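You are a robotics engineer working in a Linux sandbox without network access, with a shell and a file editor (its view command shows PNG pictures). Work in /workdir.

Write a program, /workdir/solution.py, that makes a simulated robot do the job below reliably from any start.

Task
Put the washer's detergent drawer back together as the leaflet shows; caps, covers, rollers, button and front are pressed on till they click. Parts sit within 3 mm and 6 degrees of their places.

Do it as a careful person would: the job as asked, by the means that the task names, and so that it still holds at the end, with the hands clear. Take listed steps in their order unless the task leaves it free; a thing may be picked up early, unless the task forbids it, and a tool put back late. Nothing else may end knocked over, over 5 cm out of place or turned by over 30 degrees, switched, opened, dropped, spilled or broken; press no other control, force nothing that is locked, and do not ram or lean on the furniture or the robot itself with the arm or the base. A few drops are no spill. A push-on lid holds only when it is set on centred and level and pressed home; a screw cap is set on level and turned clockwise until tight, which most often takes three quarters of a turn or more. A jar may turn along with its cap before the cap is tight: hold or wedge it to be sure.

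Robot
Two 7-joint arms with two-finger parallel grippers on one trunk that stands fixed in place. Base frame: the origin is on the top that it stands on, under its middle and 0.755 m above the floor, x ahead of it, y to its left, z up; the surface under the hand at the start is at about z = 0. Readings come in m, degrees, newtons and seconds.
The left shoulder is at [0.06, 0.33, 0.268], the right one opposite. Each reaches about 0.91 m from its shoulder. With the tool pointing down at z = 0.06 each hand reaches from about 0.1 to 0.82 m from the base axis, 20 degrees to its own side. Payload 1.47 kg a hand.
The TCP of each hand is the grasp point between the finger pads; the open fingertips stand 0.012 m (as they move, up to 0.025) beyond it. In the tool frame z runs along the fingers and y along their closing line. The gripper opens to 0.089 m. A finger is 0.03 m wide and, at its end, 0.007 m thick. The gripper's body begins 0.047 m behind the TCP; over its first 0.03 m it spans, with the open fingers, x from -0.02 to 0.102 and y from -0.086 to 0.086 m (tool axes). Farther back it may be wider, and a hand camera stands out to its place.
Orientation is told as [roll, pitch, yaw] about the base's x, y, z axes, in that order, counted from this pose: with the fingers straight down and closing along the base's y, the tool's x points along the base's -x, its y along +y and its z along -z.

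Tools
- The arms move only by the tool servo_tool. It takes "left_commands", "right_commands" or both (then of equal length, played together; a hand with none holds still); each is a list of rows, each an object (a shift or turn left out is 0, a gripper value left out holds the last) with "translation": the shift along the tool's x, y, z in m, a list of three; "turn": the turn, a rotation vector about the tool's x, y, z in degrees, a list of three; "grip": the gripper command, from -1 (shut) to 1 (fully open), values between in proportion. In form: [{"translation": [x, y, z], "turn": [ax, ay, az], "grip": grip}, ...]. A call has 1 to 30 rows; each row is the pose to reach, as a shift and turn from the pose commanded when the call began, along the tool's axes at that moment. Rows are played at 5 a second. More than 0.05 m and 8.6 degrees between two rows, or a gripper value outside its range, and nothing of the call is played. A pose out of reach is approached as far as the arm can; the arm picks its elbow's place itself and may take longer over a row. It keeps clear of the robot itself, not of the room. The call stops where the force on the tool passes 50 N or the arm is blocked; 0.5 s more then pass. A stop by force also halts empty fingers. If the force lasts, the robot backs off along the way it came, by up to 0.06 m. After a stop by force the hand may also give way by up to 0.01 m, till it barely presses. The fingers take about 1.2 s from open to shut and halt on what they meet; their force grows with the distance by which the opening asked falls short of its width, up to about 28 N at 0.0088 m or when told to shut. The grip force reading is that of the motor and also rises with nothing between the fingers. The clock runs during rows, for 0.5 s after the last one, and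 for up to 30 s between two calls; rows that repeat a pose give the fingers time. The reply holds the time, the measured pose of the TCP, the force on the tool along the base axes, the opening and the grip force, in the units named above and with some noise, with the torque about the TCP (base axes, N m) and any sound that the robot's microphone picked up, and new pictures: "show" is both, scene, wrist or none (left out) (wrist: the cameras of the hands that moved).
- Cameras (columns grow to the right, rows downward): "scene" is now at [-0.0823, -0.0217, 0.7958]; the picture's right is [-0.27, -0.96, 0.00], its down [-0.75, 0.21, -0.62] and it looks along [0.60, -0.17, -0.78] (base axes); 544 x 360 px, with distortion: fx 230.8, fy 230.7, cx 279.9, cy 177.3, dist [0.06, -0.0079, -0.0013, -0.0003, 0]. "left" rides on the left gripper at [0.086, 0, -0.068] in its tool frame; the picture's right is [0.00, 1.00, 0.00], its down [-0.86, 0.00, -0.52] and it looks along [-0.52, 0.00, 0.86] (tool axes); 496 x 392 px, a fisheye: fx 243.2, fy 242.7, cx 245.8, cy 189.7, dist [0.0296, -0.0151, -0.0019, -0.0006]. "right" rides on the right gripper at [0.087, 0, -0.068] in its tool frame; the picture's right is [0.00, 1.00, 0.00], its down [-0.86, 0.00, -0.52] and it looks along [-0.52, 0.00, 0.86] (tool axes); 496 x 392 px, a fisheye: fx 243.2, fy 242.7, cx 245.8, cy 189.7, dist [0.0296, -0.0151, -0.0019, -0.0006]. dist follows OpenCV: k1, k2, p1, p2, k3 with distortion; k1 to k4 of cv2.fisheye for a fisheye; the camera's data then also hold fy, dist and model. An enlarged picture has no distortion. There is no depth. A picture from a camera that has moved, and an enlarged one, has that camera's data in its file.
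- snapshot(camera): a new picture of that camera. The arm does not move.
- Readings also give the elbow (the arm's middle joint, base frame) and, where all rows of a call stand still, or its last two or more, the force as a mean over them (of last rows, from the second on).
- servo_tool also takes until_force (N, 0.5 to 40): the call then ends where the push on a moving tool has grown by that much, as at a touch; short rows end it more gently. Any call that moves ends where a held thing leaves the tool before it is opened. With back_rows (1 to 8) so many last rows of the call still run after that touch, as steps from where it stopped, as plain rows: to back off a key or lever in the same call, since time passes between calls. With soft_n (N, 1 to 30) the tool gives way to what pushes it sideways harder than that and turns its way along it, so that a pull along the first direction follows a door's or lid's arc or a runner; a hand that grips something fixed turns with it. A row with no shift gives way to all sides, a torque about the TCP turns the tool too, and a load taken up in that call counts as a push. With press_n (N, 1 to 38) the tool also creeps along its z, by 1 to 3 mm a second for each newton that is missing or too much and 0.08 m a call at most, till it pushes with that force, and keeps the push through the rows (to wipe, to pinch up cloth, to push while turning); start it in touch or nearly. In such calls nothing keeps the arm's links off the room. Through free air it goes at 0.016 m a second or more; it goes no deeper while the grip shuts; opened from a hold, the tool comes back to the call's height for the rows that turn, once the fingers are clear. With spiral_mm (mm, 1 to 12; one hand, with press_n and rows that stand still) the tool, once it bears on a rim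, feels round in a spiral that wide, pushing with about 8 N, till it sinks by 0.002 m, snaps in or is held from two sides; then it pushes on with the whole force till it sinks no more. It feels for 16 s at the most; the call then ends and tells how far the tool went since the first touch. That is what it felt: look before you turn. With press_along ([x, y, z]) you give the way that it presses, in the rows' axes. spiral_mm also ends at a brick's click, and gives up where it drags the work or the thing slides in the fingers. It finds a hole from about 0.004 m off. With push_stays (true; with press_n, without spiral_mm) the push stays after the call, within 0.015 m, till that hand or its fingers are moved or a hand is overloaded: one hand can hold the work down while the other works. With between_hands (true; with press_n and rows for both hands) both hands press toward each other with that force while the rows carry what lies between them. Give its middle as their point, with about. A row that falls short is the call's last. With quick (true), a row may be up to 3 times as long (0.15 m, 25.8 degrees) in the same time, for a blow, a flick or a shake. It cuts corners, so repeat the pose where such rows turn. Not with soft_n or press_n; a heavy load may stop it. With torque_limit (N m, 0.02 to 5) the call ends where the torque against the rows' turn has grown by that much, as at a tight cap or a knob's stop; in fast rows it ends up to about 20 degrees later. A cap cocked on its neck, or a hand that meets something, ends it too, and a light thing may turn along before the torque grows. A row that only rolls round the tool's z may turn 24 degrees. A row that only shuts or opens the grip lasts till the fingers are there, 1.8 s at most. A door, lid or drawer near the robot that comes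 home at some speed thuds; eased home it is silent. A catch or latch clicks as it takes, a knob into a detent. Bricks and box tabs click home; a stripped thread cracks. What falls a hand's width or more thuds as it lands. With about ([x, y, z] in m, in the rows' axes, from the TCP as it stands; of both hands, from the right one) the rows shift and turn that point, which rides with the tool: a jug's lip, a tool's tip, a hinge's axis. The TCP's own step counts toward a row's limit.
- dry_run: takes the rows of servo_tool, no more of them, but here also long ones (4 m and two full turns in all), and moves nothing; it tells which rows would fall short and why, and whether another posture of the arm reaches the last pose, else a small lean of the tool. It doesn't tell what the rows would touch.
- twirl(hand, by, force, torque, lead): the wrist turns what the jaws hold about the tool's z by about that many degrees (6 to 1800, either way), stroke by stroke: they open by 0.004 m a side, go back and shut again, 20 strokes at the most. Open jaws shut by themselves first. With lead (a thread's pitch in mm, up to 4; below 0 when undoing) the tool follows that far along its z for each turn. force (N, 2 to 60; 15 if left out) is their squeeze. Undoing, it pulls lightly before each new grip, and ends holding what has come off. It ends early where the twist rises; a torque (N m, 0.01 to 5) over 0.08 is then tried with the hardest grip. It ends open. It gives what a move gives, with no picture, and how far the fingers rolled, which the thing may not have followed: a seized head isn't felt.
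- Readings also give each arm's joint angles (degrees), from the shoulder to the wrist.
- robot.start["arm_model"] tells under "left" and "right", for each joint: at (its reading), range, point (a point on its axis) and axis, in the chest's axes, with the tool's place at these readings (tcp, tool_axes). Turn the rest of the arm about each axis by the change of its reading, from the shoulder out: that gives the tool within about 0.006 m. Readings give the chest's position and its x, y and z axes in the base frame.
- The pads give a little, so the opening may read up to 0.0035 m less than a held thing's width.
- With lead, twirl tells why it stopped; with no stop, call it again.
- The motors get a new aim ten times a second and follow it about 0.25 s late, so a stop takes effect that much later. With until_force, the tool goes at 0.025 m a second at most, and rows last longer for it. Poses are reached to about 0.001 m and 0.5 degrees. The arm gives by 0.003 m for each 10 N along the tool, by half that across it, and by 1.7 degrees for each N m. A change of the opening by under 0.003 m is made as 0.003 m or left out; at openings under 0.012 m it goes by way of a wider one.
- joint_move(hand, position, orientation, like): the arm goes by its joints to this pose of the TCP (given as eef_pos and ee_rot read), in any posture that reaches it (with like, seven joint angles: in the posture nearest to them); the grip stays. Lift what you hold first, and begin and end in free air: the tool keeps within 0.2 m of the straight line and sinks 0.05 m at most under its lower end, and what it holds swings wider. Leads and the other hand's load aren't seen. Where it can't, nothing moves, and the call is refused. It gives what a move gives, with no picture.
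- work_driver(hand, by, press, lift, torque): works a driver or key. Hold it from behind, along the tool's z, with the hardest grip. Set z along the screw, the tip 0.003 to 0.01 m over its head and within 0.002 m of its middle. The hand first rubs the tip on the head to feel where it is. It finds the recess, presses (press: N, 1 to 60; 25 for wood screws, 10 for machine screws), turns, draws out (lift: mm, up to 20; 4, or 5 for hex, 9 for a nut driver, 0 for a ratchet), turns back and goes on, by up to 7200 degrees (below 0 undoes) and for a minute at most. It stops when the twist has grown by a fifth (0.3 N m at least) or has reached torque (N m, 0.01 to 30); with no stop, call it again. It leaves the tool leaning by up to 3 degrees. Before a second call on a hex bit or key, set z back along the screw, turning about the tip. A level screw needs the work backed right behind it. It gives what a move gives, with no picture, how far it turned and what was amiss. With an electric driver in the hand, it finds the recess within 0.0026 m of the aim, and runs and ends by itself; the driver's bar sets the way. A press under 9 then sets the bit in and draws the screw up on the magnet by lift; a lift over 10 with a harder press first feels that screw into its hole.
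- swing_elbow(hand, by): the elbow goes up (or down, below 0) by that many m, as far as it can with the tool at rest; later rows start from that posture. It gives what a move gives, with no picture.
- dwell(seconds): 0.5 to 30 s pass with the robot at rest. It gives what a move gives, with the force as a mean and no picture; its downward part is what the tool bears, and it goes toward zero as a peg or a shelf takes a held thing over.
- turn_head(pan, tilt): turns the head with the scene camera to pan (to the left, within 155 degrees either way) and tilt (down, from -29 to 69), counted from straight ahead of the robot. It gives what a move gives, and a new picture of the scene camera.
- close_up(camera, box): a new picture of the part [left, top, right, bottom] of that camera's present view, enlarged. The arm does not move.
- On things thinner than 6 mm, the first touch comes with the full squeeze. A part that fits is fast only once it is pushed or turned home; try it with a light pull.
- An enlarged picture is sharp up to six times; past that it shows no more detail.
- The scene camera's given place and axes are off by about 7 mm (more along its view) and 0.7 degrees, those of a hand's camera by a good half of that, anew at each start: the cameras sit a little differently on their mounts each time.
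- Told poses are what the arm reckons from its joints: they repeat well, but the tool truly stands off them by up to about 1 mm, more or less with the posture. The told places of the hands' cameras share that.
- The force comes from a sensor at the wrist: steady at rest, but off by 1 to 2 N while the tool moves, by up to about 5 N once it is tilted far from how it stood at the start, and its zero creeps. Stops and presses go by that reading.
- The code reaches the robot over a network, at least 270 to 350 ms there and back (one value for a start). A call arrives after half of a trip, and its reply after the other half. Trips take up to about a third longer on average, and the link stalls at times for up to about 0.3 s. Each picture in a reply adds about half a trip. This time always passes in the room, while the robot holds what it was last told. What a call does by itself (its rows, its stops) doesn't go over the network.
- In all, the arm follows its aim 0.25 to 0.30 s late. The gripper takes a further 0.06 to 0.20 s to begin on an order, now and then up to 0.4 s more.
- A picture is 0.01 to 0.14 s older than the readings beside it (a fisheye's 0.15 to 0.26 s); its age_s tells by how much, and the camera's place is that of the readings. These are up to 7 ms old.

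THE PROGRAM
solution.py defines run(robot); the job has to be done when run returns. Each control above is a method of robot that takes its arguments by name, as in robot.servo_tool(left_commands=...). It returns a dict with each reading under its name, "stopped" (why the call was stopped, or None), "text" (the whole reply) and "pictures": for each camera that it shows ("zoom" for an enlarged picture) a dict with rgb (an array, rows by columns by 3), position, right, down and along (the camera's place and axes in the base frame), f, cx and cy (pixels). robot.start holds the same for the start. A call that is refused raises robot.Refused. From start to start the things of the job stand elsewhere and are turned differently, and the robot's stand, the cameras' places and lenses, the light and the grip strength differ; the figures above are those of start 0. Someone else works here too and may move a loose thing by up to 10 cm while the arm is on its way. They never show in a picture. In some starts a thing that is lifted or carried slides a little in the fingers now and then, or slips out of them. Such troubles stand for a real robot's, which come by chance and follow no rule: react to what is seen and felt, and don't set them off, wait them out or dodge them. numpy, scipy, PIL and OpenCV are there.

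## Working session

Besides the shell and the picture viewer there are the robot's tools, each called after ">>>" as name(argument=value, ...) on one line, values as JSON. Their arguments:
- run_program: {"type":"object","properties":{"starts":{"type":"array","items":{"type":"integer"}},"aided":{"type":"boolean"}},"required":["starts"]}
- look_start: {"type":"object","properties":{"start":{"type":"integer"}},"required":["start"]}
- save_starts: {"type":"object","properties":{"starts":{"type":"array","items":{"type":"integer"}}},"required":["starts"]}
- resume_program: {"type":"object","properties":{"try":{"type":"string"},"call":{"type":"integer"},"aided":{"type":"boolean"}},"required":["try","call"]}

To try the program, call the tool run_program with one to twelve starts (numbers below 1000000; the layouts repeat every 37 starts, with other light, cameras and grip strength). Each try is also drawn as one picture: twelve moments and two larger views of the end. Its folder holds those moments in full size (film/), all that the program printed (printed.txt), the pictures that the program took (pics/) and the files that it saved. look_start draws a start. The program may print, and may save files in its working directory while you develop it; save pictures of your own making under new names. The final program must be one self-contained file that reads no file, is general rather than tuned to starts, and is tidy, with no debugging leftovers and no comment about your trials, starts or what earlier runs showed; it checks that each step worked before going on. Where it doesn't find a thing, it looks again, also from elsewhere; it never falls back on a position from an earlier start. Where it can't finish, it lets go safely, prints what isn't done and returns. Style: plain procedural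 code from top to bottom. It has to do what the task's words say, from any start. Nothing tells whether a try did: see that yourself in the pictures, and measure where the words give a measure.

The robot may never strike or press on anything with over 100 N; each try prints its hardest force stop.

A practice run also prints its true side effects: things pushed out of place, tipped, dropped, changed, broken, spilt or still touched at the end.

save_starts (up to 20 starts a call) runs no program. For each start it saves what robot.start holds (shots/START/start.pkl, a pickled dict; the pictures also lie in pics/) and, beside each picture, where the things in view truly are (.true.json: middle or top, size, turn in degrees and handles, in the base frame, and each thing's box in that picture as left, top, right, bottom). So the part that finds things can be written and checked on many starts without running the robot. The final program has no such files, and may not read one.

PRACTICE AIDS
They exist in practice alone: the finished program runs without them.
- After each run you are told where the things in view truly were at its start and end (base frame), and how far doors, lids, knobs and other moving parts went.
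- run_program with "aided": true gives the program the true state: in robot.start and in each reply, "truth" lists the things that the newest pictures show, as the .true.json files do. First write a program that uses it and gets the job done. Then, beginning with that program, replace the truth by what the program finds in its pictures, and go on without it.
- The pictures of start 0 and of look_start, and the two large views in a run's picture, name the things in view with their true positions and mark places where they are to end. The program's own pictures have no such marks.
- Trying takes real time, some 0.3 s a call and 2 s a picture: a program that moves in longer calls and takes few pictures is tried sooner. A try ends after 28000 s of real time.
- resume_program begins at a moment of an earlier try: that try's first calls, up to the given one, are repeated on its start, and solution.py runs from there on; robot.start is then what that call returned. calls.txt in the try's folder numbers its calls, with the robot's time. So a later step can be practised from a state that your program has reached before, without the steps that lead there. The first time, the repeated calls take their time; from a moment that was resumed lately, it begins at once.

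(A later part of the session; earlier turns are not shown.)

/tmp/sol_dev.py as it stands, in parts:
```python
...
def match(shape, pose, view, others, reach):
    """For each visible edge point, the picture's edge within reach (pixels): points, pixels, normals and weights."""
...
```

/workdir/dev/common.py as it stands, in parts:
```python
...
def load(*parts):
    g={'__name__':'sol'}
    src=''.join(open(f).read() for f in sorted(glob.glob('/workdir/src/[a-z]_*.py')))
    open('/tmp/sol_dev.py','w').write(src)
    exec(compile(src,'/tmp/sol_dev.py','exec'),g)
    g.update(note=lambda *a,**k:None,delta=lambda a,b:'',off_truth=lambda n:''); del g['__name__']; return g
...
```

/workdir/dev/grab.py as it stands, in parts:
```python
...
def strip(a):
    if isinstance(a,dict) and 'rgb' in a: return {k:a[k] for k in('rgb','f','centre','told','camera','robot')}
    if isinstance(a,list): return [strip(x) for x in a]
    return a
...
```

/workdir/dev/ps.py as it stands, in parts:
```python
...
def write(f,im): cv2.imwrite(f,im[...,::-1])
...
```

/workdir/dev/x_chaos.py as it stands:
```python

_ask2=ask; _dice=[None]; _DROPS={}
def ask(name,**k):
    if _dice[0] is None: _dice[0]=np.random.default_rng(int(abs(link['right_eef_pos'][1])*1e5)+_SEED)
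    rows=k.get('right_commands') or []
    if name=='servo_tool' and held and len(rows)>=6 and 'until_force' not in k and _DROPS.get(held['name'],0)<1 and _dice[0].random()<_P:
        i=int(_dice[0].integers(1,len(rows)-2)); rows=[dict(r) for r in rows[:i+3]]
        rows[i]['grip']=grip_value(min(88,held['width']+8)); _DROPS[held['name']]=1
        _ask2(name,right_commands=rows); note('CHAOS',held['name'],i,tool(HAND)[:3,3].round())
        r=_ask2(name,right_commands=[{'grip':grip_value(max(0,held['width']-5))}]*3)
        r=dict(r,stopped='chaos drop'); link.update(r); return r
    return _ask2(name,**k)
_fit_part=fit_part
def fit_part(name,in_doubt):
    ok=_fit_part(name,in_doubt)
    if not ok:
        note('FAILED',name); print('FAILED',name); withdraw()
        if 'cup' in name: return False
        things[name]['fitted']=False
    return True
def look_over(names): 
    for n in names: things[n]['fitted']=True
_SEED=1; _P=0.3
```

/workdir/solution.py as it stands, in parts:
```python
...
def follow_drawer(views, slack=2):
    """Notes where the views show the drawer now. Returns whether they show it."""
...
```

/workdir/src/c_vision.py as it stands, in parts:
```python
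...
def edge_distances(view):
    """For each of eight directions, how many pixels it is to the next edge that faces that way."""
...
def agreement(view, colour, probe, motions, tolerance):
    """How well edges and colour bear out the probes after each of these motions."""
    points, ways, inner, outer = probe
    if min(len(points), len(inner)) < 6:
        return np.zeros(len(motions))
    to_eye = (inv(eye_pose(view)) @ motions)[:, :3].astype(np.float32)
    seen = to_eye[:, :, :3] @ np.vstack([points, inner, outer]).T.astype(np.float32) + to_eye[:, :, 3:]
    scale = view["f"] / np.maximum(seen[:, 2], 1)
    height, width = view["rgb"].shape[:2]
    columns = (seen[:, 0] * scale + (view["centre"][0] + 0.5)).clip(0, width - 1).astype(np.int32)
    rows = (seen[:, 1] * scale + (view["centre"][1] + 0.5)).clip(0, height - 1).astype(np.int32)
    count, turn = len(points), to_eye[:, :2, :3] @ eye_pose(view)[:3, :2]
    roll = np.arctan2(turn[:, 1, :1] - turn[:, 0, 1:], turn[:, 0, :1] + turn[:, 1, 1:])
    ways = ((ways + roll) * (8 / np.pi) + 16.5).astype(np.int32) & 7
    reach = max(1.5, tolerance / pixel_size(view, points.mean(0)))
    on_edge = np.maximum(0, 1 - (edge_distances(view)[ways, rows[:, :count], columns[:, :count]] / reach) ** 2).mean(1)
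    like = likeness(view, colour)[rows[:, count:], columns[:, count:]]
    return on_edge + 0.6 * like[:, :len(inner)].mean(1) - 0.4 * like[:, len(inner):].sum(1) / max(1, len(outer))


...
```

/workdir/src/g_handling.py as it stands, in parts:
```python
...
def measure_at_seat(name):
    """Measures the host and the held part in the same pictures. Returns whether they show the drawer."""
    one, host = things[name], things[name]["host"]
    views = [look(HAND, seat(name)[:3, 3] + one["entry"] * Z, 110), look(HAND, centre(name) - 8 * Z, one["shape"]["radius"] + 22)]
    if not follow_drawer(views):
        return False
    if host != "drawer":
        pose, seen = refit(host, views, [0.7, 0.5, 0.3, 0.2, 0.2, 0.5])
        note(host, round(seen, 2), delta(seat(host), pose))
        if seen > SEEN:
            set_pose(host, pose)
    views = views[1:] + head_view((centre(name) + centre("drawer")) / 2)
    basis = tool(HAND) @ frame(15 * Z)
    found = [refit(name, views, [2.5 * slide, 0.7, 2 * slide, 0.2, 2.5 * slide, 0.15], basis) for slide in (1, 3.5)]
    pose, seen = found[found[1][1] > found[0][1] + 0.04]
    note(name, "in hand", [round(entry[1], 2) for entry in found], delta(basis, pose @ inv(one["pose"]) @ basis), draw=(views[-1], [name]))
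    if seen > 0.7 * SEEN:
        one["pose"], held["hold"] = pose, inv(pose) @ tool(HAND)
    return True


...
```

```bash
cd /workdir; python3 - <<'E'
import glob,re,numpy as np
for p in sorted(glob.glob('runs/02[4-6]_*/log.txt')+glob.glob('runs/033_*/log.txt')):
    L=open(p).read().split('\n')
    for i,l in enumerate(L):
        m=re.match(r'\d+ \d+ drawer ([\d.]+) \[([^\]]*)\]',l)
        if m and np.linalg.norm(np.array(m[2].split(),float)[:2])>1.5:
            print(p[5:-8],l[:70],'| prev:',L[i-1][:40],'| next:',L[i+1][:30],L[i+2][:40])
E
```

```text
024_start1 122 260 drawer 0.84 [1.5 0.3 0.1 0.0 0.0 -0.2] | prev: 118 254 blue cup in 0 [0.8 -0.1 0.5 -0.1 | next: 123 260 head 0.9 [0.0 -0.0 0.0 123 260 blue cup after 0.77 [-0.0 0.0 -0
024_start1 246 486 drawer 0.74 [1.6 -0.2 -0.1 -0.2 -0.1 0.0] | prev: 243 482 blue cover press [ 2.6  0.2 25.8 | next: 247 486 head 0.87 [-0.0 0.0 0. 247 486 blue cover after 0.76 [0.6 0.5 1
024_start1 401 774 drawer 0.67 [1.0 -1.3 -0.3 -0.2 0.2 -0.2] | prev: 398 771 front press [ 2.1  1.3 10.8] [-1 | next: 402 774 head 0.86 [0.0 0.0 0.0 402 774 front after 0.82 [-1.1 0.4 -0.3 
024_start13 296 591 drawer 0.86 [2.5 -0.2 -0.2 -0.0 -0.1 0.4] | prev: 293 588 yellow cover press [ 1.9 -0.6 13 | next: 297 591 head 0.9 [-0.0 0.0 -0. 297 591 yellow cover after 0.64 [-2.3 0.
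024_start13 386 748 drawer 0.94 [1.6 0.7 -0.3 0.0 -0.0 0.1] | prev: 383 744 right roller press [-9.5 -2.7 34 | next: 387 748 head 0.86 [0.0 0.0 0.0 387 748 right roller after 0.84 [-0.1 -0
024_start16 50 126 drawer 0.84 [0.3 -1.8 0.0 -0.0 -0.0 0.5] | prev: 46 121 red divider in 0 [0.8 0.6 -1.8 -0 | next: 51 126 head 0.84 [0.0 0.0 0.0  51 126 red divider after 0.89 [0.1 1.4 -
024_start16 286 614 drawer 0.64 [1.7 -0.4 -0.4 -0.1 0.0 -0.4] | prev: 283 611 blue cover press [ 0.7 -0.3 19.8 | next: 287 614 head 0.77 [-0.0 0.0 0. 287 614 blue cover after 0.75 [-0.6 -0.5
024_start22 231 566 drawer 0.79 [1.6 0.2 -0.0 -0.0 -0.1 0.3] | prev: 227 560 yellow cup in 0 [0.6 -0.2 -0.1 - | next: 232 566 head 0.79 [0.0 0.0 0.0 232 566 yellow cup after 0.81 [-0.3 -0.3
024_start22 330 761 drawer 0.68 [1.8 -0.5 -0.3 -0.1 -0.1 -0.2] | prev: 327 757 blue cover press [ 2.3  0.3 25.6 | next: 331 761 head 0.82 [-0.0 0.0 0. 331 761 blue cover after 0.73 [-0.4 0.7 
024_start6 310 819 drawer 0.77 [1.5 0.6 -0.1 -0.1 -0.0 -0.0] | prev: 306 814 blue cup in 0 [0.1 -0.3 -0.1 -0. | next: 311 819 head 0.88 [0.0 -0.0 -0 311 819 blue cup after 0.79 [0.2 -0.5 0.
024_start7 189 435 drawer 0.79 [1.7 -0.1 -0.2 -0.0 -0.1 0.2] | prev: 185 429 yellow cup in 0 [0.2 0.1 -0.1 -0 | next: 190 435 head 0.8 [0.0 0.0 0.0  190 435 yellow cup after 0.85 [-0.3 -0.3
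024_start7 445 880 drawer 0.81 [-2.2 0.2 -1.0 -0.0 0.0 0.0] | prev: 442 877 front press [ 1.5  0.7 10.8] [-0 | next: 446 880 head 0.79 [-0.0 -0.0 0 446 880 front after 0.82 [0.5 -0.1 -1.3 
024_start7 453 895 drawer 0.9 [1.5 -0.8 0.5 -0.0 0.0 -0.1] | prev: 446 880 front after 0.82 [0.5 -0.1 -1.3  | next: 453 895 red divider looked ove 453 895 grey divider looked over 0.86 [0
026_start14 244 466 drawer 0.52 [1.8 -0.6 -0.2 -0.2 0.0 -0.2] | prev: 241 462 blue cover press [ 0.3  0.4 24.5 | next: 245 466 head 0.82 [0.0 0.0 0.0 245 466 blue cover after 0.76 [0.2 1.2 2
026_start14 278 526 drawer 0.92 [2.3 -0.5 -0.1 -0.1 -0.2 0.3] | prev: 275 522 yellow cover press [ 1.3 -0.6 21 | next: 279 526 head 0.83 [0.0 0.0 0.0 279 526 yellow cover after 0.7 [-0.0 0.6
026_start14 403 749 drawer 0.67 [-2.4 -0.3 -1.1 -0.0 0.1 -0.4] | prev: 400 746 front press [-0.4 -1.5 12.5] [-0 | next: 404 749 head 0.8 [0.0 0.0 0.0  404 749 front after 0.84 [1.6 0.7 -3.5 -
026_start14 411 764 drawer 0.77 [2.2 0.4 0.8 -0.4 0.0 0.4] | prev: 404 749 front after 0.84 [1.6 0.7 -3.5 - | next: 411 764 red divider looked ove 411 764 grey divider looked over 0.84 [0
026_start15 416 774 drawer 0.75 [-1.7 -0.1 -0.8 -0.1 0.1 0.1] | prev: 413 771 front press [ 4.   1.7 10.3] [-1 | next: 417 774 head 0.82 [0.0 -0.0 0. 417 774 front after 0.86 [-0.5 -0.3 -0.4
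026_start17 304 873 drawer 0.84 [-3.6 -0.5 0.2 0.0 0.1 -0.6] | prev: 300 867 MISHAP grey divider the fingers  | next: 311 886 grey divider recognise 311 886 grey divider inspected [ 471. -2
026_start21 97 203 drawer 0.88 [1.5 0.4 0.0 0.0 0.1 -0.1] | prev: 93 198 teal divider in 0 [-0.1 -0.5 -1.4 | next: 98 203 head 0.86 [0.0 0.0 0.0  98 203 teal divider after 0.74 [0.1 -0.7
026_start21 122 243 drawer 0.79 [1.6 0.3 -0.1 0.0 0.1 -0.2] | prev: 118 238 blue cup in 0 [0.7 0.4 0.3 -0.1  | next: 123 243 head 0.84 [0.0 0.0 0.0 123 243 blue cup after 0.8 [0.6 -0.6 0.1
026_start21 273 502 drawer 0.64 [1.9 0.3 0.0 0.2 -0.1 0.4] | prev: 270 499 yellow cover press [ 0.9  0.5 12 | next: 274 502 head 0.86 [0.0 0.0 0.0 274 502 yellow cover after 0.75 [0.1 -0.
026_start22 187 474 drawer 0.83 [1.5 0.2 0.1 0.1 0.0 -0.4] | prev: 183 469 blue cup in 0 [0.7 0.1 0.1 -0.0  | next: 188 474 head 0.83 [0.0 -0.0 0. 188 474 blue cup after 0.79 [0.1 -0.2 -0
026_start22 212 517 drawer 0.81 [1.5 0.1 -0.2 0.1 -0.0 0.2] | prev: 208 512 yellow cup in 0 [0.3 -0.2 -0.1 - | next: 213 517 head 0.82 [0.0 0.0 0.0 213 517 yellow cup after 0.81 [-0.4 -0.4
026_start22 310 710 drawer 0.72 [1.7 -0.4 -0.4 -0.2 -0.0 -0.3] | prev: 307 706 blue cover press [ 0.8 -0.4 26.3 | next: 311 710 head 0.81 [0.0 0.0 0.0 311 710 blue cover after 0.81 [-1.7 0.0 
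026_start22 487 1044 drawer 0.82 [-2.1 0.3 -0.3 -0.1 -0.0 0.0] | prev: 484 1040 front press [ 1.  -0.3 10.4] [- | next: 488 1044 head 0.82 [0.0 0.0 0. 488 1044 front after 0.73 [2.8 -0.4 -7.0
026_start22 492 1051 drawer 0.89 [2.2 -0.4 -0.0 0.1 0.0 -0.1] | prev: 488 1044 MISHAP front it isn't seen in i | next: 499 1065 front recognised 0.72 499 1065 front inspected [ 700. -209.   
026_start23 147 304 drawer 0.76 [2.0 -0.0 -0.3 0.0 -0.0 0.1] | prev: 143 299 yellow cup in 0 [0.9 0.3 -0.0 -0 | next: 148 304 head 0.88 [0.0 0.0 0.0 148 304 yellow cup after 0.83 [0.1 -0.2 
026_start23 241 477 drawer 0.66 [3.7 0.3 -0.2 -0.2 0.1 -0.6] | prev: 238 473 blue cover press [ 2.3  0.5 10.2 | next: 242 477 head 0.85 [0.0 0.0 0.0 242 477 blue cover after 0.54 [-3.6 2.4 
026_start23 448 1005 drawer 0.68 [1.1 -2.1 0.2 -0.0 -0.0 0.1] | prev: 445 1002 front press [ 1.8  0.9 11.2] [- | next: 449 1005 head 0.7 [0.0 0.0 0.0 449 1005 front after 0.71 [-3.3 2.9 0.5 
026_start23 456 1022 drawer 0.86 [-0.8 2.4 -0.5 -0.2 -0.0 -0.1] | prev: 449 1005 front after 0.71 [-3.3 2.9 0.5  | next: 456 1022 red divider looked ov 456 1022 grey divider looked over 0.87 [
026_start26 288 645 drawer 0.74 [2.6 0.1 -0.0 -0.2 -0.1 -0.1] | prev: 285 642 blue cover press [ 0.6  0.  16.3 | next: 289 645 head 0.8 [-0.0 0.0 0.0 289 645 blue cover after 0.62 [-2.2 1.9 
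026_start26 337 745 drawer 0.93 [3.6 0.6 -0.2 -0.0 0.1 0.6] | prev: 334 742 yellow cover press [ 1.7  1.2 24 | next: 338 745 head 0.86 [0.0 0.0 0.0 338 745 yellow cover after 0.69 [-2.3 0.
026_start27 376 837 drawer 0.89 [3.3 -0.6 -0.2 -0.1 -0.2 0.3] | prev: 373 834 yellow cover press [ 0.  -0.4 13 | next: 377 837 head 0.84 [0.0 0.0 -0. 377 837 yellow cover after 0.69 [-1.5 -0
026_start28 122 260 drawer 0.78 [1.7 0.2 0.0 -0.0 -0.0 -0.1] | prev: 118 254 blue cup in 0 [0.7 -0.5 0.2 0.1  | next: 123 260 head 0.88 [0.0 -0.0 0. 123 260 blue cup after 0.8 [0.1 0.0 0.0 
026_start30 121 249 drawer 0.81 [1.5 0.3 -0.2 0.0 0.1 -0.1] | prev: 117 244 blue cup in 0 [0.1 0.1 -0.0 0.2  | next: 122 249 head 0.86 [0.0 0.0 0.0 122 249 blue cup after 0.76 [-0.6 -0.2 -
026_start30 297 579 drawer 0.9 [3.8 -0.4 0.3 0.0 -0.2 0.3] | prev: 294 576 yellow cover press [ 2.6 -0.2 24 | next: 298 579 head 0.85 [-0.0 -0.0 - 298 579 yellow cover after 0.67 [-1.8 0.
026_start32 147 306 drawer 0.7 [1.5 -0.1 -0.2 0.1 -0.0 0.2] | prev: 143 301 yellow cup in 0 [0.2 -0.4 0.3 -0 | next: 148 306 head 0.86 [-0.0 0.0 0. 148 306 yellow cup after 0.79 [0.1 -0.2 
026_start32 278 550 drawer 0.91 [2.0 -0.3 0.2 -0.1 -0.2 0.3] | prev: 275 546 yellow cover press [ 1.6  0.4 23 | next: 279 550 head 0.84 [-0.0 0.0 0. 279 550 yellow cover after 0.8 [-0.2 -0.
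026_start32 382 745 drawer 0.8 [-1.4 1.1 0.3 -0.0 0.2 -0.1] | prev: 379 739 front gripped 22.0 [-0.4  0.9  0 | next: 385 748 drawer 0.8 [0.8 -1.0 - 386 748 head 0.84 [-0.0 0.0 0.0 -0.0 -0.
026_start32 418 808 drawer 0.81 [-1.9 1.7 -0.1 -0.2 -0.0 0.7] | prev: 411 792 front after 0.81 [-1.0 1.8 -1.1  | next: 418 808 red divider looked ove 418 808 grey divider looked over 0.82 [-
033_start1000 122 236 drawer 0.78 [1.5 0.5 0.2 0.0 0.1 -0.0] | prev: 118 230 blue cup in 0 [0.1 -0.3 0.1 0.1  | next: 123 236 head 0.83 [0.0 0.0 -0. 123 236 blue cup after 0.8 [-0.2 -0.1 0.
033_start1001 188 430 drawer 0.68 [1.7 0.1 -0.2 0.1 -0.0 0.3] | prev: 184 425 yellow cup in 0 [0.5 0.1 -0.4 -0 | next: 189 430 head 0.82 [0.0 0.0 0.0 189 430 yellow cup after 0.81 [-0.1 -0.0
033_start1001 286 607 drawer 0.67 [1.5 -0.4 -0.7 -0.1 -0.0 -0.2] | prev: 283 603 blue cover press [ 0.3  0.2 19.9 | next: 287 607 head 0.85 [0.0 0.0 0.0 287 607 blue cover after 0.73 [0.2 0.1 0
033_start1002 208 495 drawer 0.78 [1.6 -0.1 -0.1 0.0 -0.1 0.2] | prev: 204 489 yellow cup in 0 [0.5 -0.2 -0.3 - | next: 209 495 head 0.86 [-0.0 0.0 0. 209 495 yellow cup after 0.8 [-0.1 -0.1 
033_start1005 173 383 drawer 0.85 [1.4 0.7 -0.1 0.1 -0.0 -0.1] | prev: 169 378 blue cup in 0 [0.6 -0.4 -0.1 -0. | next: 174 383 head 0.86 [0.0 0.0 -0. 174 383 blue cup after 0.81 [0.2 0.1 -0.
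033_start1006 291 615 drawer 0.64 [1.5 0.1 -0.2 -0.3 -0.0 -0.3] | prev: 288 612 blue cover press [ 1.1  0.1 25.6 | next: 292 615 head 0.8 [-0.0 0.0 0.0 292 615 blue cover after 0.72 [0.2 0.8 1
033_start1007 147 277 drawer 0.75 [1.8 0.4 -0.1 -0.0 -0.1 0.2] | prev: 143 272 yellow cup in 0 [0.7 -0.2 -0.1 - | next: 148 277 head 0.89 [0.0 0.0 0.0 148 277 yellow cup after 0.85 [0.0 -0.3 
033_start1007 243 445 drawer 0.66 [2.4 -0.3 0.5 -0.2 -0.1 -0.2] | prev: 240 441 blue cover press [ 2.6  0.8 24.9 | next: 244 445 head 0.86 [0.0 -0.0 0. 244 445 blue cover after 0.72 [-0.8 0.9 
033_start1007 400 723 drawer 0.51 [1.7 -0.5 -0.5 -0.2 -0.0 1.0] | prev: 397 719 front press [ 1.7  1.4 10.5] [-1 | next: 401 723 head 0.67 [0.0 0.0 0.0 401 723 front after 0.88 [-0.9 -1.4 0.3 
033_start1007 408 738 drawer 0.8 [-1.8 0.8 0.4 -0.1 0.0 -1.0] | prev: 401 723 front after 0.88 [-0.9 -1.4 0.3  | next: 408 738 red divider looked ove 408 738 grey divider looked over 0.84 [0
033_start1010 181 461 drawer 0.86 [1.4 0.8 0.0 0.1 0.0 -0.1] | prev: 177 456 blue cup in 0 [0.8 -0.2 0.8 0.0  | next: 182 461 head 0.87 [0.0 0.0 -0. 182 461 blue cup after 0.78 [0.0 -0.3 -0
033_start1011 298 586 drawer 0.86 [1.5 -0.1 -0.6 -0.1 -0.1 0.1] | prev: 295 583 yellow cover press [ 1.7 -0.1 17 | next: 299 586 head 0.89 [-0.0 0.0 0. 299 586 yellow cover after 0.71 [0.5 0.3
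033_start1011 425 813 drawer 0.56 [1.1 -1.2 -0.0 -0.2 0.1 0.1] | prev: 422 810 front press [ 0.4  0.4 12.6] [-1 | next: 426 813 head 0.85 [0.0 0.0 0.0 426 813 front after 0.8 [-0.2 -0.2 -0.4 
033_start1015 50 115 drawer 0.88 [0.3 -2.4 -0.0 -0.1 0.0 0.4] | prev: 46 110 red divider in 0 [-0.2 0.7 -0.6 - | next: 51 115 head 0.85 [0.0 0.0 0.0  51 115 red divider after 0.9 [-0.0 -0.1 
033_start1015 241 440 drawer 0.58 [1.7 -0.7 0.0 -0.4 -0.1 -0.2] | prev: 238 437 blue cover press [ 0.2 -0.6 13.  | next: 242 440 head 0.82 [-0.0 0.0 0. 242 440 blue cover after 0.67 [0.6 -1.1 
033_start1015 275 498 drawer 0.94 [2.8 -0.2 0.1 0.1 -0.1 0.4] | prev: 272 495 yellow cover press [-0.6 -1.  24 | next: 276 498 head 0.86 [0.0 0.0 0.0 276 498 yellow cover after 0.66 [-1.1 0.
033_start1015 381 682 drawer 0.78 [-2.8 0.0 -0.4 -0.2 0.1 -0.1] | prev: 378 680 drawer 0.84 [-0.4 0.1 0.0 -0.2 0 | next: 382 682 head 0.78 [0.0 0.0 0.0 382 682 front in hand [0.73, 0.78] [0.0 
033_start1015 407 716 drawer 0.82 [2.8 -0.3 -0.1 0.0 -0.0 0.1] | prev: 403 711 front enter [ 1.3 -0.8  0. ] [0. | next: 410 718 drawer 0.75 [-0.0 0.3  411 718 head 0.82 [0.0 0.0 0.0 0.1 0.0 -
033_start1017 164 387 drawer 0.8 [1.5 0.4 -0.2 0.0 0.1 -0.1] | prev: 160 382 blue cup in 0 [-0.1 0.1 -0.2 -0. | next: 165 387 head 0.87 [-0.0 -0.0 0 165 387 blue cup after 0.73 [-0.7 0.0 -0
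```

```bash
cd /workdir; python3 - <<'E'
p='src/g_handling.py'; s=open(p).read()
s=s.replace('''    if not follow_drawer(views):
        return False
    if host''','''    if not follow_drawer(views, 1):
        return False
    if host''')
open(p,'w').write(s)
p='src/c_vision.py'; s=open(p).read()
old='''    on_edge = np.maximum(0, 1 - (edge_distances(view)[ways, rows[:, :count], columns[:, :count]] / reach) ** 2).mean(1)
'''
new='''    on_edge = 1 - (np.minimum(1, edge_distances(view)[ways, rows[:, :count], columns[:, :count]] / reach) ** 2).mean(1)
'''
assert old in s; open(p,'w').write(s.replace(old,new))
E
sed -i 's/^_SEED=1; _P=0.3/_SEED=3; _P=0.22/' dev/x_chaos.py; sh dev/build.sh dev/x_chaos.py; tail -1 solution.py
```

```text
_SEED=3; _P=0.22
```

>>> run_program(starts=[0,8,14,21], aided=true)

```text
start 0: the program ran to its end; ended at 993 s after 490 calls; force stops 0; side effects: none; picture: runs/034_start0/film.png
truly, at the start (base frame, m): detergent drawer middle [0.535, -0.169, 0.024], turned 110.0 degrees; liquid gate middle [0.506, -0.534, 0.035], turned 91.0 degrees; powder baffle middle [0.504, -0.454, 0.035], turned 91.0 degrees; prewash divider middle [0.502, -0.379, 0.035], turned 91.0 degrees; bleach cup middle [0.475, 0.06, 0.031], turned 90.0 degrees; softener cup middle [0.475, 0.133, 0.031], turned 90.0 degrees; yellow siphon cap middle [0.493, 0.207, 0.036], turned 90.0 degrees; yellow cup cover middle [0.578, 0.064, 0.018], turned 90.0 degrees; guide roller middle [0.569, -0.46, 0.012], turned 91.0 degrees; blue siphon cap middle [0.437, 0.207, 0.036], turned 90.0 degrees; blue cup cover middle [0.578, 0.137, 0.018], turned 90.0 degrees; guide roller middle [0.567, -0.396, 0.012], turned 91.0 degrees; release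 button middle [0.57, 0.215, 0.019], turned 90.0 degrees; drawer front panel middle [0.436, -0.461, 0.04], turned 91.0 degrees; detergent drawer leaflet middle [0.26, -0.142, 0.133], turned 90.0 degrees; green drying tray middle [0.51, 0.145, 0.006], turned 90.0 degrees
truly, at the end (base frame, m): detergent drawer middle [0.541, -0.17, 0.024], turned 109.0 degrees; liquid gate middle [0.563, -0.163, 0.034], turned 109.0 degrees; powder baffle middle [0.478, -0.192, 0.034], turned 109.0 degrees; prewash divider middle [0.509, -0.237, 0.034], turned 109.0 degrees; bleach cup middle [0.604, -0.204, 0.03], turned 109.0 degrees; softener cup middle [0.57, -0.104, 0.03], turned 109.0 degrees; yellow siphon cap middle [0.578, -0.213, 0.043], turned 79.0 degrees; yellow cup cover middle [0.625, -0.196, 0.062], turned 109.0 degrees; guide roller middle [0.453, -0.263, 0.031], turned 113.0 degrees; blue siphon cap middle [0.543, -0.113, 0.043], turned 81.0 degrees; blue cup cover middle [0.591, -0.096, 0.062], turned 109.0 degrees; guide roller middle [0.415, -0.151, 0.031], turned 121.0 degrees; release button middle [0.465, -0.14, 0.048], turned 137.0 degrees; drawer front panel middle [0.65, -0.132, 0.04], turned 109.0 degrees; detergent drawer leaflet middle [0.26, -0.142, 0.133], turned 90.0 degrees; green drying tray middle [0.51, 0.145, 0.006], turned 90.0 degrees
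yellow cup: chaos drop
blue cap: chaos drop
left roller: chaos drop
front: chaos drop
The drawer is back together.

start 8: the program ran to its end; ended at 2142 s after 737 calls; force stops 0; side effects: none; picture: runs/034_start8/film.png
truly, at the start (base frame, m): detergent drawer middle [0.523, -0.172, 0.024], turned 100.0 degrees; liquid gate middle [0.528, -0.586, 0.035], turned 88.0 degrees; powder baffle middle [0.53, -0.507, 0.035], turned 88.0 degrees; prewash divider middle [0.532, -0.432, 0.035], turned 88.0 degrees; bleach cup middle [0.475, 0.01, 0.031], turned 90.0 degrees; softener cup middle [0.475, 0.083, 0.031], turned 90.0 degrees; yellow siphon cap middle [0.493, 0.157, 0.036], turned 90.0 degrees; yellow cup cover middle [0.578, 0.014, 0.018], turned 90.0 degrees; guide roller middle [0.595, -0.515, 0.012], turned 88.0 degrees; blue siphon cap middle [0.437, 0.157, 0.036], turned 90.0 degrees; blue cup cover middle [0.578, 0.087, 0.018], turned 90.0 degrees; guide roller middle [0.596, -0.451, 0.012], turned 88.0 degrees; release button middle [0.57, 0.165, 0.019], turned 90.0 degrees; drawer front panel middle [0.462, -0.51, 0.04], turned 88.0 degrees; green drying tray middle [0.51, 0.095, 0.006], turned 90.0 degrees; detergent drawer leaflet middle [0.265, -0.19, 0.133], turned 89.0 degrees
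truly, at the end (base frame, m): detergent drawer middle [0.529, -0.171, 0.024], turned 100.0 degrees; liquid gate middle [0.552, -0.166, 0.034], turned -80.0 degrees; powder baffle middle [0.463, -0.183, 0.034], turned 100.0 degrees; prewash divider middle [0.487, -0.232, 0.034], turned 100.0 degrees; bleach cup middle [0.586, -0.215, 0.03], turned 100.0 degrees; softener cup middle [0.567, -0.11, 0.03], turned 100.0 degrees; yellow siphon cap middle [0.558, -0.22, 0.043], turned 71.0 degrees; yellow cup cover middle [0.608, -0.211, 0.062], turned 100.0 degrees; guide roller middle [0.407, -0.133, 0.031], turned 124.0 degrees; blue siphon cap middle [0.539, -0.115, 0.043], turned 31.0 degrees; blue cup cover middle [0.588, -0.106, 0.062], turned 100.0 degrees; guide roller middle [0.428, -0.249, 0.031], turned 122.0 degrees; release button middle [0.458, -0.13, 0.048], turned 128.0 degrees; drawer front panel middle [0.642, -0.15, 0.04], turned 100.0 degrees; green drying tray middle [0.51, 0.095, 0.006], turned 90.0 degrees; detergent drawer leaflet middle [0.249, -0.197, 0.133], turned 85.0 degrees
red divider: chaos drop
grey divider: chaos drop
teal divider: chaos drop
yellow cup: chaos drop
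blue cap: chaos drop
yellow cover: chaos drop
left roller: stopped in row 12 (right hand): the held thing left the tool; the commanded pose is now the measured one
The drawer is back together.

start 14: the program ran to its end; ended at 848 s after 450 calls; force stops 0; side effects: none; picture: runs/034_start14/film.png
truly, at the start (base frame, m): detergent drawer middle [0.533, -0.226, 0.024], turned 80.0 degrees; liquid gate middle [0.548, -0.596, 0.035], turned 104.0 degrees; powder baffle middle [0.528, -0.519, 0.035], turned 104.0 degrees; prewash divider middle [0.51, -0.446, 0.035], turned 104.0 degrees; bleach cup middle [0.475, 0.01, 0.031], turned 90.0 degrees; softener cup middle [0.475, 0.083, 0.031], turned 90.0 degrees; yellow siphon cap middle [0.493, 0.157, 0.036], turned 90.0 degrees; yellow cup cover middle [0.578, 0.014, 0.018], turned 90.0 degrees; guide roller middle [0.593, -0.51, 0.012], turned 104.0 degrees; blue siphon cap middle [0.437, 0.157, 0.036], turned 90.0 degrees; blue cup cover middle [0.578, 0.087, 0.018], turned 90.0 degrees; guide roller middle [0.577, -0.447, 0.012], turned 104.0 degrees; release button middle [0.57, 0.165, 0.019], turned 90.0 degrees; drawer front panel middle [0.464, -0.54, 0.04], turned 104.0 degrees; detergent drawer leaflet middle [0.26, -0.2, 0.133], turned 90.0 degrees; green drying tray middle [0.51, 0.095, 0.006], turned 90.0 degrees
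truly, at the end (base frame, m): detergent drawer middle [0.538, -0.228, 0.024], turned 80.0 degrees; liquid gate middle [0.561, -0.232, 0.034], turned 80.0 degrees; powder baffle middle [0.473, -0.215, 0.034], turned 80.0 degrees; prewash divider middle [0.478, -0.27, 0.034], turned 80.0 degrees; bleach cup middle [0.576, -0.289, 0.03], turned 80.0 degrees; softener cup middle [0.596, -0.184, 0.03], turned 80.0 degrees; yellow siphon cap middle [0.549, -0.284, 0.043], turned 50.0 degrees; yellow cup cover middle [0.598, -0.293, 0.062], turned 80.0 degrees; guide roller middle [0.417, -0.266, 0.031], turned 108.0 degrees; blue siphon cap middle [0.568, -0.179, 0.043], turned 68.0 degrees; blue cup cover middle [0.618, -0.188, 0.062], turned 80.0 degrees; guide roller middle [0.437, -0.15, 0.031], turned 106.0 degrees; release button middle [0.487, -0.164, 0.048], turned 105.0 degrees; drawer front panel middle [0.651, -0.248, 0.04], turned 80.0 degrees; green drying tray middle [0.529, -0.524, 0.009], turned 104.0 degrees; detergent drawer leaflet middle [0.26, -0.2, 0.133], turned 90.0 degrees
teal divider: chaos drop
blue cup: chaos drop
The drawer is back together.

start 21: the program ran to its end; ended at 3800 s after 1028 calls; force stops 0; side effects: dd front on the floor; picture: runs/034_start21/film.png
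truly, at the start (base frame, m): detergent drawer middle [0.515, -0.216, 0.024], turned 105.0 degrees; liquid gate middle [0.518, -0.583, 0.035], turned 99.0 degrees; powder baffle middle [0.505, -0.504, 0.035], turned 99.0 degrees; prewash divider middle [0.493, -0.43, 0.035], turned 99.0 degrees; bleach cup middle [0.475, 0.01, 0.031], turned 90.0 degrees; softener cup middle [0.475, 0.083, 0.031], turned 90.0 degrees; yellow siphon cap middle [0.493, 0.157, 0.036], turned 90.0 degrees; yellow cup cover middle [0.578, 0.014, 0.018], turned 90.0 degrees; guide roller middle [0.57, -0.501, 0.012], turned 99.0 degrees; blue siphon cap middle [0.437, 0.157, 0.036], turned 90.0 degrees; blue cup cover middle [0.578, 0.087, 0.018], turned 90.0 degrees; guide roller middle [0.56, -0.437, 0.012], turned 99.0 degrees; release button middle [0.57, 0.165, 0.019], turned 90.0 degrees; drawer front panel middle [0.439, -0.52, 0.04], turned 99.0 degrees; green drying tray middle [0.51, 0.095, 0.006], turned 90.0 degrees; detergent drawer leaflet middle [0.26, -0.2, 0.133], turned 90.0 degrees
truly, at the end (base frame, m): detergent drawer middle [0.521, -0.214, 0.024], turned 105.0 degrees; liquid gate middle [0.544, -0.208, 0.034], turned 105.0 degrees; powder baffle middle [0.457, -0.232, 0.034], turned 105.0 degrees; prewash divider middle [0.486, -0.279, 0.034], turned 105.0 degrees; bleach cup middle [0.582, -0.252, 0.03], turned 105.0 degrees; softener cup middle [0.555, -0.15, 0.03], turned 105.0 degrees; yellow siphon cap middle [0.555, -0.259, 0.043], turned 61.0 degrees; yellow cup cover middle [0.603, -0.246, 0.062], turned 105.0 degrees; guide roller middle [0.397, -0.187, 0.031], turned 126.0 degrees; blue siphon cap middle [0.528, -0.157, 0.043], turned 129.0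 degrees; blue cup cover middle [0.576, -0.145, 0.062], turned 105.0 degrees; guide roller middle [0.428, -0.301, 0.031], turned 114.0 degrees; release button middle [0.448, -0.179, 0.048], turned 109.0 degrees; drawer front panel middle [0.833, -0.321, -0.744], turned 21.0 degrees; green drying tray middle [0.51, 0.095, 0.006], turned 90.0 degrees
blue cup: the hand has met something on its way down
yellow cup: chaos drop
blue cap: stopped in row 11 (right hand): the held thing left the tool; the commanded pose is now the measured one
blue cap: stopped in row 9 (right hand): the held thing left the tool; the commanded pose is now the measured one
blue cap: chaos drop
button: chaos drop
left roller: chaos drop
front: chaos drop
front: it isn't where it was
front: it isn't where it was
front: it hasn't clicked
front: it isn't where it was
front: there is no way to take it as it lies
front: it isn't where it was
front: it isn't where it was
front: it isn't where it was
front: it isn't where it was
front: the arm has fallen short
front: stopped in row 13 (right hand): the arm was blocked (upper arm on something outside); the commanded pose is now the measured one
FAILED front
The drawer is back together.
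```

```bash
cd /workdir; sed -n '/CHAOS front/,$p' runs/034_start21/log.txt | grep -v " drawer 0\.\|head 0\." | cut -c1-150 | head -70; grep -B6 "CHAOS front" runs/034_start21/log.txt | cut -c1-150
```

```text
574 1177 CHAOS front 13 [ 621. -204.  160.]
575 TEXT heard: thud
575 1178 MISHAP front chaos drop [ 621. -204.  160.]
586 1198 front recognised 0.23 [0.23, 0.13, 0.12, 0.12]
586 1198 front inspected [ 621. -205.   20.] 0.23 off [-204.5, 134.7, 786.4] yaw 84.4 tilt 90 <d60>
590 1236 front swept [ 621. -205.   20.] 0.23 [ 701. -126.   37.]
590 1236 front swept [ 621. -205.   20.] 0.23 [ 701. -127.   38.]
590 1236 front swept [ 621. -205.   20.] 0.23 [ 701. -127.   38.]
594 1274 front swept [ 530. -200.   20.] 0.19 [ 743. -211.   38.]
594 1274 front swept [ 530. -200.   20.] 0.17 [ 586. -186.   40.]
594 1274 front swept [ 530. -200.   20.] 0.17 [ 587. -186.   39.]
598 1312 front swept [ 530. -490.   20.] 0.21 [ 728. -564.   36.]
598 1312 front swept [ 530. -490.   20.] 0.21 [ 728. -564.   37.]
602 1351 front swept [530.  90.  20.] 0.45 [715. 203.  29.]
602 1351 front swept [530.  90.  20.] 0.44 [714.  82.  27.]
603 1383 SWUNG [ 88. -56. -51.] [ 35. -28.  -8.] [0.8 0.2 0.4 0.0 -0.1 0.2]  arm can: row 1 chest position: [0.0001, -0.0001, 0.2679] chest axes: [[1.
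605 1387 front recognised 0.53 [0.52, 0.02]
605 1387 front inspected [714.  82.  20.] 0.53 off [-196.9, 132.9, 786.8] yaw 80.2 tilt 90 <d61>
605 1387 front swept [530.  90.  20.] 0.37 [727.  52.  33.]
609 1393 front recognised 0.36 [0.36, 0.24]
609 1393 front inspected [727.  52.  20.] 0.36 off [-201.6, 139.0, 782.1] yaw 84.4 tilt 90 <d62>
609 1393 front swept [530.  90.  20.] 0.34 [727.  52.  34.]
609 1393 front swept [530.  90.  20.] 0.16 [629.  93.  41.]
609 1393 front plan True 0
613 1409 front seen 0.09 [-2.1 1.8 -0.6 0.3 -0.1 2.3] off [-196.9, 132.9, 786.8] yaw 80.2 tilt 90 [ 632. -191.   78.    6.   -3.    0.  284.] 22 <d63>
613 1409 MISHAP front it isn't where it was [ 634. -194.  128.]
624 1429 front recognised 0.55 [0.4, 0.34, 0.13, 0.12, 0.09]
624 1429 front inspected [ 636. -188.   20.] 0.55 off [-247.2, 132.3, 765.5] yaw -42.0 tilt 90 <d64>
624 1429 front plan False 3
628 1465 front seen 0.21 [-0.0 1.5 -0.0 0.7 -0.2 -0.2] off [-247.2, 132.3, 765.5] yaw -42.0 tilt 90 [562. -96.  27. -54. -11.   0. 107.] 70 <d65>
628 1465 MISHAP front it isn't where it was [555. -73.  64.]
639 1487 front recognised 0.2 [0.2, 0.17, 0.16, 0.16, 0.13]
639 1487 front inspected [ 586. -189.   20.] 0.2 off [-246.5, 130.8, 765.6] yaw -34.3 tilt 90 <d66>
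643 1525 front swept [ 586. -189.   20.] 0.52 [ 750. -108.   37.]
649 1568 front recognised 0.34 [0.35, 0.23, 0.22, 0.2, 0.16]
649 1568 front inspected [ 750. -108.   20.] 0.34 off [-69.0, 183.2, 760.8] yaw 58.1 tilt 90 <d67>
649 1568 front swept [ 586. -189.   20.] 0.42 [ 753. -167.   27.]
655 1598 front recognised 0.18 [0.18, 0.16, 0.03]
655 1598 front inspected [ 753. -167.   20.] 0.18 off [-198.9, 137.6, 779.0] yaw 84.2 tilt 90 <d68>
655 1598 front swept [ 586. -189.   20.] 0.41 [ 749. -108.   32.]
655 1598 front swept [ 586. -189.   20.] 0.37 [ 729. -123.   38.]
655 1598 front swept [ 586. -189.   20.] 0.27 [ 735. -106.   51.]
655 1598 front swept [ 586. -189.   20.] 0.26 [ 736. -105.   50.]
659 1622 front swept [ 530. -200.   20.] 0.19 [ 742. -211.   39.]
659 1622 front swept [ 530. -200.   20.] 0.19 [ 742. -211.   39.]
659 1622 front swept [ 530. -200.   20.] 0.16 [ 581. -188.   38.]
663 1660 front swept [530.  90.  20.] 0.28 [728. -27.  34.]
663 1660 front swept [530.  90.  20.] 0.26 [727. -22.  35.]
663 1660 front swept [530.  90.  20.] 0.15 [630.  96.  40.]
667 1700 front swept [ 530. -490.   20.] 0.39 [ 698. -515.   65.]
674 1744 front recognised 0.87 [0.49, 0.03]
674 1744 front inspected [ 698. -515.   20.] 0.87 off [-201.2, 138.5, 786.5] yaw 82.3 tilt 90 <d69>
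674 1744 front swept [ 530. -490.   20.] 0.21 [ 728. -564.   35.]
674 1744 front swept [ 530. -490.   20.] 0.2 [ 728. -566.   36.]
674 1744 front swept [ 530. -490.   20.] 0.2 [ 728. -566.   35.]
677 1772 front touch False -5.6
678 1774 MISHAP front it hasn't clicked [ 632. -185.  119.]
689 1793 front recognised 0.33 [0.31, 0.09, 0.08, 0.06, 0.06]
689 1793 front inspected [ 632. -183.   20.] 0.33 off [-202.3, 136.0, 782.1] yaw 84.2 tilt 90 <d70>
693 1831 front swept [ 632. -183.   20.] 0.41 [ 733. -214.   59.]
700 1878 front recognised 0.29 [0.28, 0.21, 0.08]
700 1878 front inspected [ 733. -214.   20.] 0.29 off [-72.3, 88.2, 784.3] yaw -65.6 tilt 90 <d71>
700 1878 front swept [ 632. -183.   20.] 0.2 [ 738. -100.   38.]
700 1878 front swept [ 632. -183.   20.] 0.2 [ 738. -100.   39.]
700 1878 front swept [ 632. -183.   20.] 0.2 [ 738. -100.   39.]
704 1904 front swept [ 530. -200.   20.] 0.18 [ 743. -214.   39.]
704 1904 front swept [ 530. -200.   20.] 0.18 [ 743. -214.   39.]
704 1904 front swept [ 530. -200.   20.] 0.17 [ 587. -187.   40.]
708 1942 front swept [530.  90.  20.] 0.29 [728.  51.  35.]
712 1981 front recognised 0.25 [0.28, 0.05]
564 1154 head 0.87 [0.0 0.0 0.0 -0.0 -0.0 0.0]
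564 1154 right roller after 0.75 [-0.2 -0.0 0.2 0.1 0.3 -0.2] off [-0.2, -0.9, -0.2] yaw -9.0 tilt 0 <d58>
564 1154 front plan True 0
568 1161 front seen 0.82 [0.5 0.4 -0.7 -0.2 -0.4 -0.1] off [-0.0, -1.0, 0.0] yaw 0.4 tilt 0 [ 438. -520.   76.   -0.   -0.    0.   99.] 22 <d59>
571 1168 front down False False [-1.0 0.1 0.2 -0.0 -0.0 0.1]
572 1170 front gripped 22.0 [ 0.5 -0.3  0. ]
574 1177 CHAOS front 13 [ 621. -204.  160.]
```

```bash
cd /workdir; python3 - <<'E'
import pickle,numpy as np
for run,name in (('034_start21','drawer front panel'),('034_start8','detergent drawer leaflet')):
    s,C,F=pickle.load(open(f'runs/{run}/calls.pkl','rb')); last=None
    for i,(n,k,r) in enumerate(C):
        if isinstance(r,dict):
            for t in r.get('truth') or []:
                if t['name']==name:
                    c=np.array(t['centre'])*1000
                    if last is None or np.linalg.norm(c-last)>2: print(run,i+1,round(r['time_s']),c.round(),t['yaw'],t['tilt']); last=c
E
```

```text
034_start21 1 1 [ 439. -520.   40.] 99.0 0
034_start21 573 1173 [ 439. -520.  124.] 99.0 0
034_start21 574 1177 [ 685. -254.   38.] 122.0 175
034_start21 575 1178 [ 833. -321. -744.] 21.0 90
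034_start8 1 1 [ 265. -190.  133.] 89.0 0
034_start8 181 842 [ 249. -197.  133.] 85.0 0
```

```bash
cd /workdir; grep -H "left the tool\|slipped" runs/0[1-3]*/printed.txt | sed 's/runs\///; s/\/printed.txt//; s/(right hand).*//' ; echo; grep -H "in hand" runs/02[4-6]*/log.txt runs/033*/log.txt | python3 -c "
import sys,re,numpy as np
for l in sys.stdin:
    v=np.array(re.findall(r'\] \[([^\]]*)\]',l)[0].split(),float)
    if np.linalg.norm(v[:3])>3.5 or abs(v[4])>3: print(l.split('/')[1],l.split(':',1)[1].strip()[:90])
" | head -30; echo; awk '$1>=150 && $1<=186' runs/034_start8/log.txt | grep -v " drawer 0\.\|head 0\." | cut -c1-190
```

```text
014_start10:234.2 [0.4771, 0.0111, 0.1038] 0.0 [0.3, 0.2, 0.2] stopped in row 1 
018_start10:grey divider: stopped in row 9 
018_start6:button: stopped in row 12 
022_start24:leaflet: it has slipped from between the hands
022_start24:Stopped: stopped in row 6 (left hand): the held thing left the tool; the commanded pose is now the measured one
024_start13:yellow cap: stopped in row 10 
024_start22:blue cup: stopped in row 12 
024_start6:teal divider: stopped in row 6 
024_start6:teal divider: stopped in row 10 
024_start6:teal divider: stopped in row 7 
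024_start6:teal divider: stopped in row 5 
024_start6:blue cup: stopped in row 6 
026_start17:grey divider: stopped in row 7 
026_start22:grey divider: stopped in row 6 
026_start22:left roller: stopped in row 4 
026_start27:blue cup: stopped in row 7 
027_start12:red divider: it has slipped out of the fingers
029_start124:red divider: stopped in row 9 
029_start124:red divider: stopped in row 8 
029_start124:red divider: stopped in row 7 
033_start1005:red divider: stopped in row 5 
033_start1005:grey divider: stopped in row 6 
034_start21:blue cap: stopped in row 11 
034_start21:blue cap: stopped in row 9 
034_start8:left roller: stopped in row 12 

024_start16 43 112 red divider in hand [0.46, 0.46] [3.5 -0.8 -0.5 -0.2 -2.2 -0.1] <d6>
024_start16 156 381 blue cup in hand [0.74, 0.74] [-0.0 -0.8 3.8 -0.3 0.2 -0.1] <d19>
026_start20 54 129 red divider in hand [0.83, 0.84] [0.0 0.1 7.0 0.6 0.2 -0.0] <d7>
026_start20 77 166 grey divider in hand [0.78, 0.79] [0.4 -0.2 5.9 0.3 0.4 -0.1] <d10>
026_start20 271 496 yellow cover in hand [0.65, 0.67] [-0.5 1.4 4.7 -0.0 -1.8 0.0] <d31>
026_start21 90 189 teal divider in hand [0.52, 0.52] [-0.2 0.4 3.8 0.0 0.1 -0.3] <d12>
026_start21 225 416 blue cover in hand [0.66, 0.63] [0.5 -0.0 6.1 0.0 -1.5 -0.0] <d27>
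026_start22 178 455 blue cup in hand [0.82, 0.82] [-0.1 0.1 4.3 0.1 -0.0 0.1] <d18>
026_start26 271 610 blue cover in hand [0.69, 0.69] [1.4 0.3 0.1 0.1 -4.1 0.0] <d28>
033_start1005 141 328 teal divider in hand [0.76, 0.76] [-0.8 -0.2 4.7 -0.2 0.6 0.3] <d17>
033_start1006 85 252 red divider in hand [0.69, 0.71] [2.0 0.5 -2.8 0.0 -11.9 -0.1] <d7>
033_start1009 324 586 left roller in hand [0.63, 0.63] [0.4 -0.6 -3.7 -0.0 0.2 0.1] <d36>
033_start1010 353 767 button in hand [0.52, 0.54] [0.3 -1.6 0.9 -0.1 -6.4 0.0] <d35>
033_start1015 382 682 front in hand [0.73, 0.78] [0.0 -0.2 4.4 -0.0 -0.5 -0.0] <d42>

156 644 grey divider recognised 0.23 [0.23, 0.19, 0.17, 0.1, 0.08]
156 644 grey divider inspected [ 740. -171.   20.] 0.23 off [260.0, 94.5, -29.0] yaw -10.8 tilt 46 <d18>
156 644 grey divider swept [ 530. -200.   20.] 0.37 [ 542. -127.   64.]
163 689 grey divider recognised 0.43 [0.43, 0.41, 0.41, 0.39, 0.38]
163 689 grey divider inspected [ 542. -127.   20.] 0.43 off [111.6, 110.1, -19.1] yaw 89.0 tilt 46 <d19>
163 689 grey divider swept [ 530. -200.   20.] 0.33 [ 740. -175.   36.]
163 689 grey divider swept [ 530. -200.   20.] 0.26 [ 605. -193.   33.]
167 727 grey divider swept [530.  90.  20.] 0.42 [741. 184.  34.]
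167 727 grey divider swept [530.  90.  20.] 0.24 [480. 224.  34.]
167 727 grey divider swept [530.  90.  20.] 0.13 [556. 222.  33.]
171 766 grey divider swept [ 530. -490.   20.] 0.58 [ 478. -502.   44.]
178 811 front recognised 0.81 [0.82]
178 811 grey divider recognised 0.41 [0.41, 0.37, 0.33, 0.31, 0.3]
178 811 grey divider inspected [ 478. -502.   20.] 0.41 off [1.5, -309.2, -0.0] yaw -11.8 tilt 46 <d20>
178 811 grey divider swept [ 530. -490.   20.] 0.31 [ 315. -402.   36.]
185 850 grey divider recognised 0.37 [0.37, 0.26, 0.23, 0.22, 0.09]
185 850 grey divider inspected [ 315. -402.   20.] 0.37 off [-141.7, -166.9, -23.7] yaw 77.6 tilt 46 <d21>
185 850 grey divider swept [ 530. -490.   20.] 0.3 [ 317. -402.   37.]
185 850 grey divider swept [ 530. -490.   20.] 0.26 [ 334. -410.   35.]
185 850 grey divider plan True 195
```

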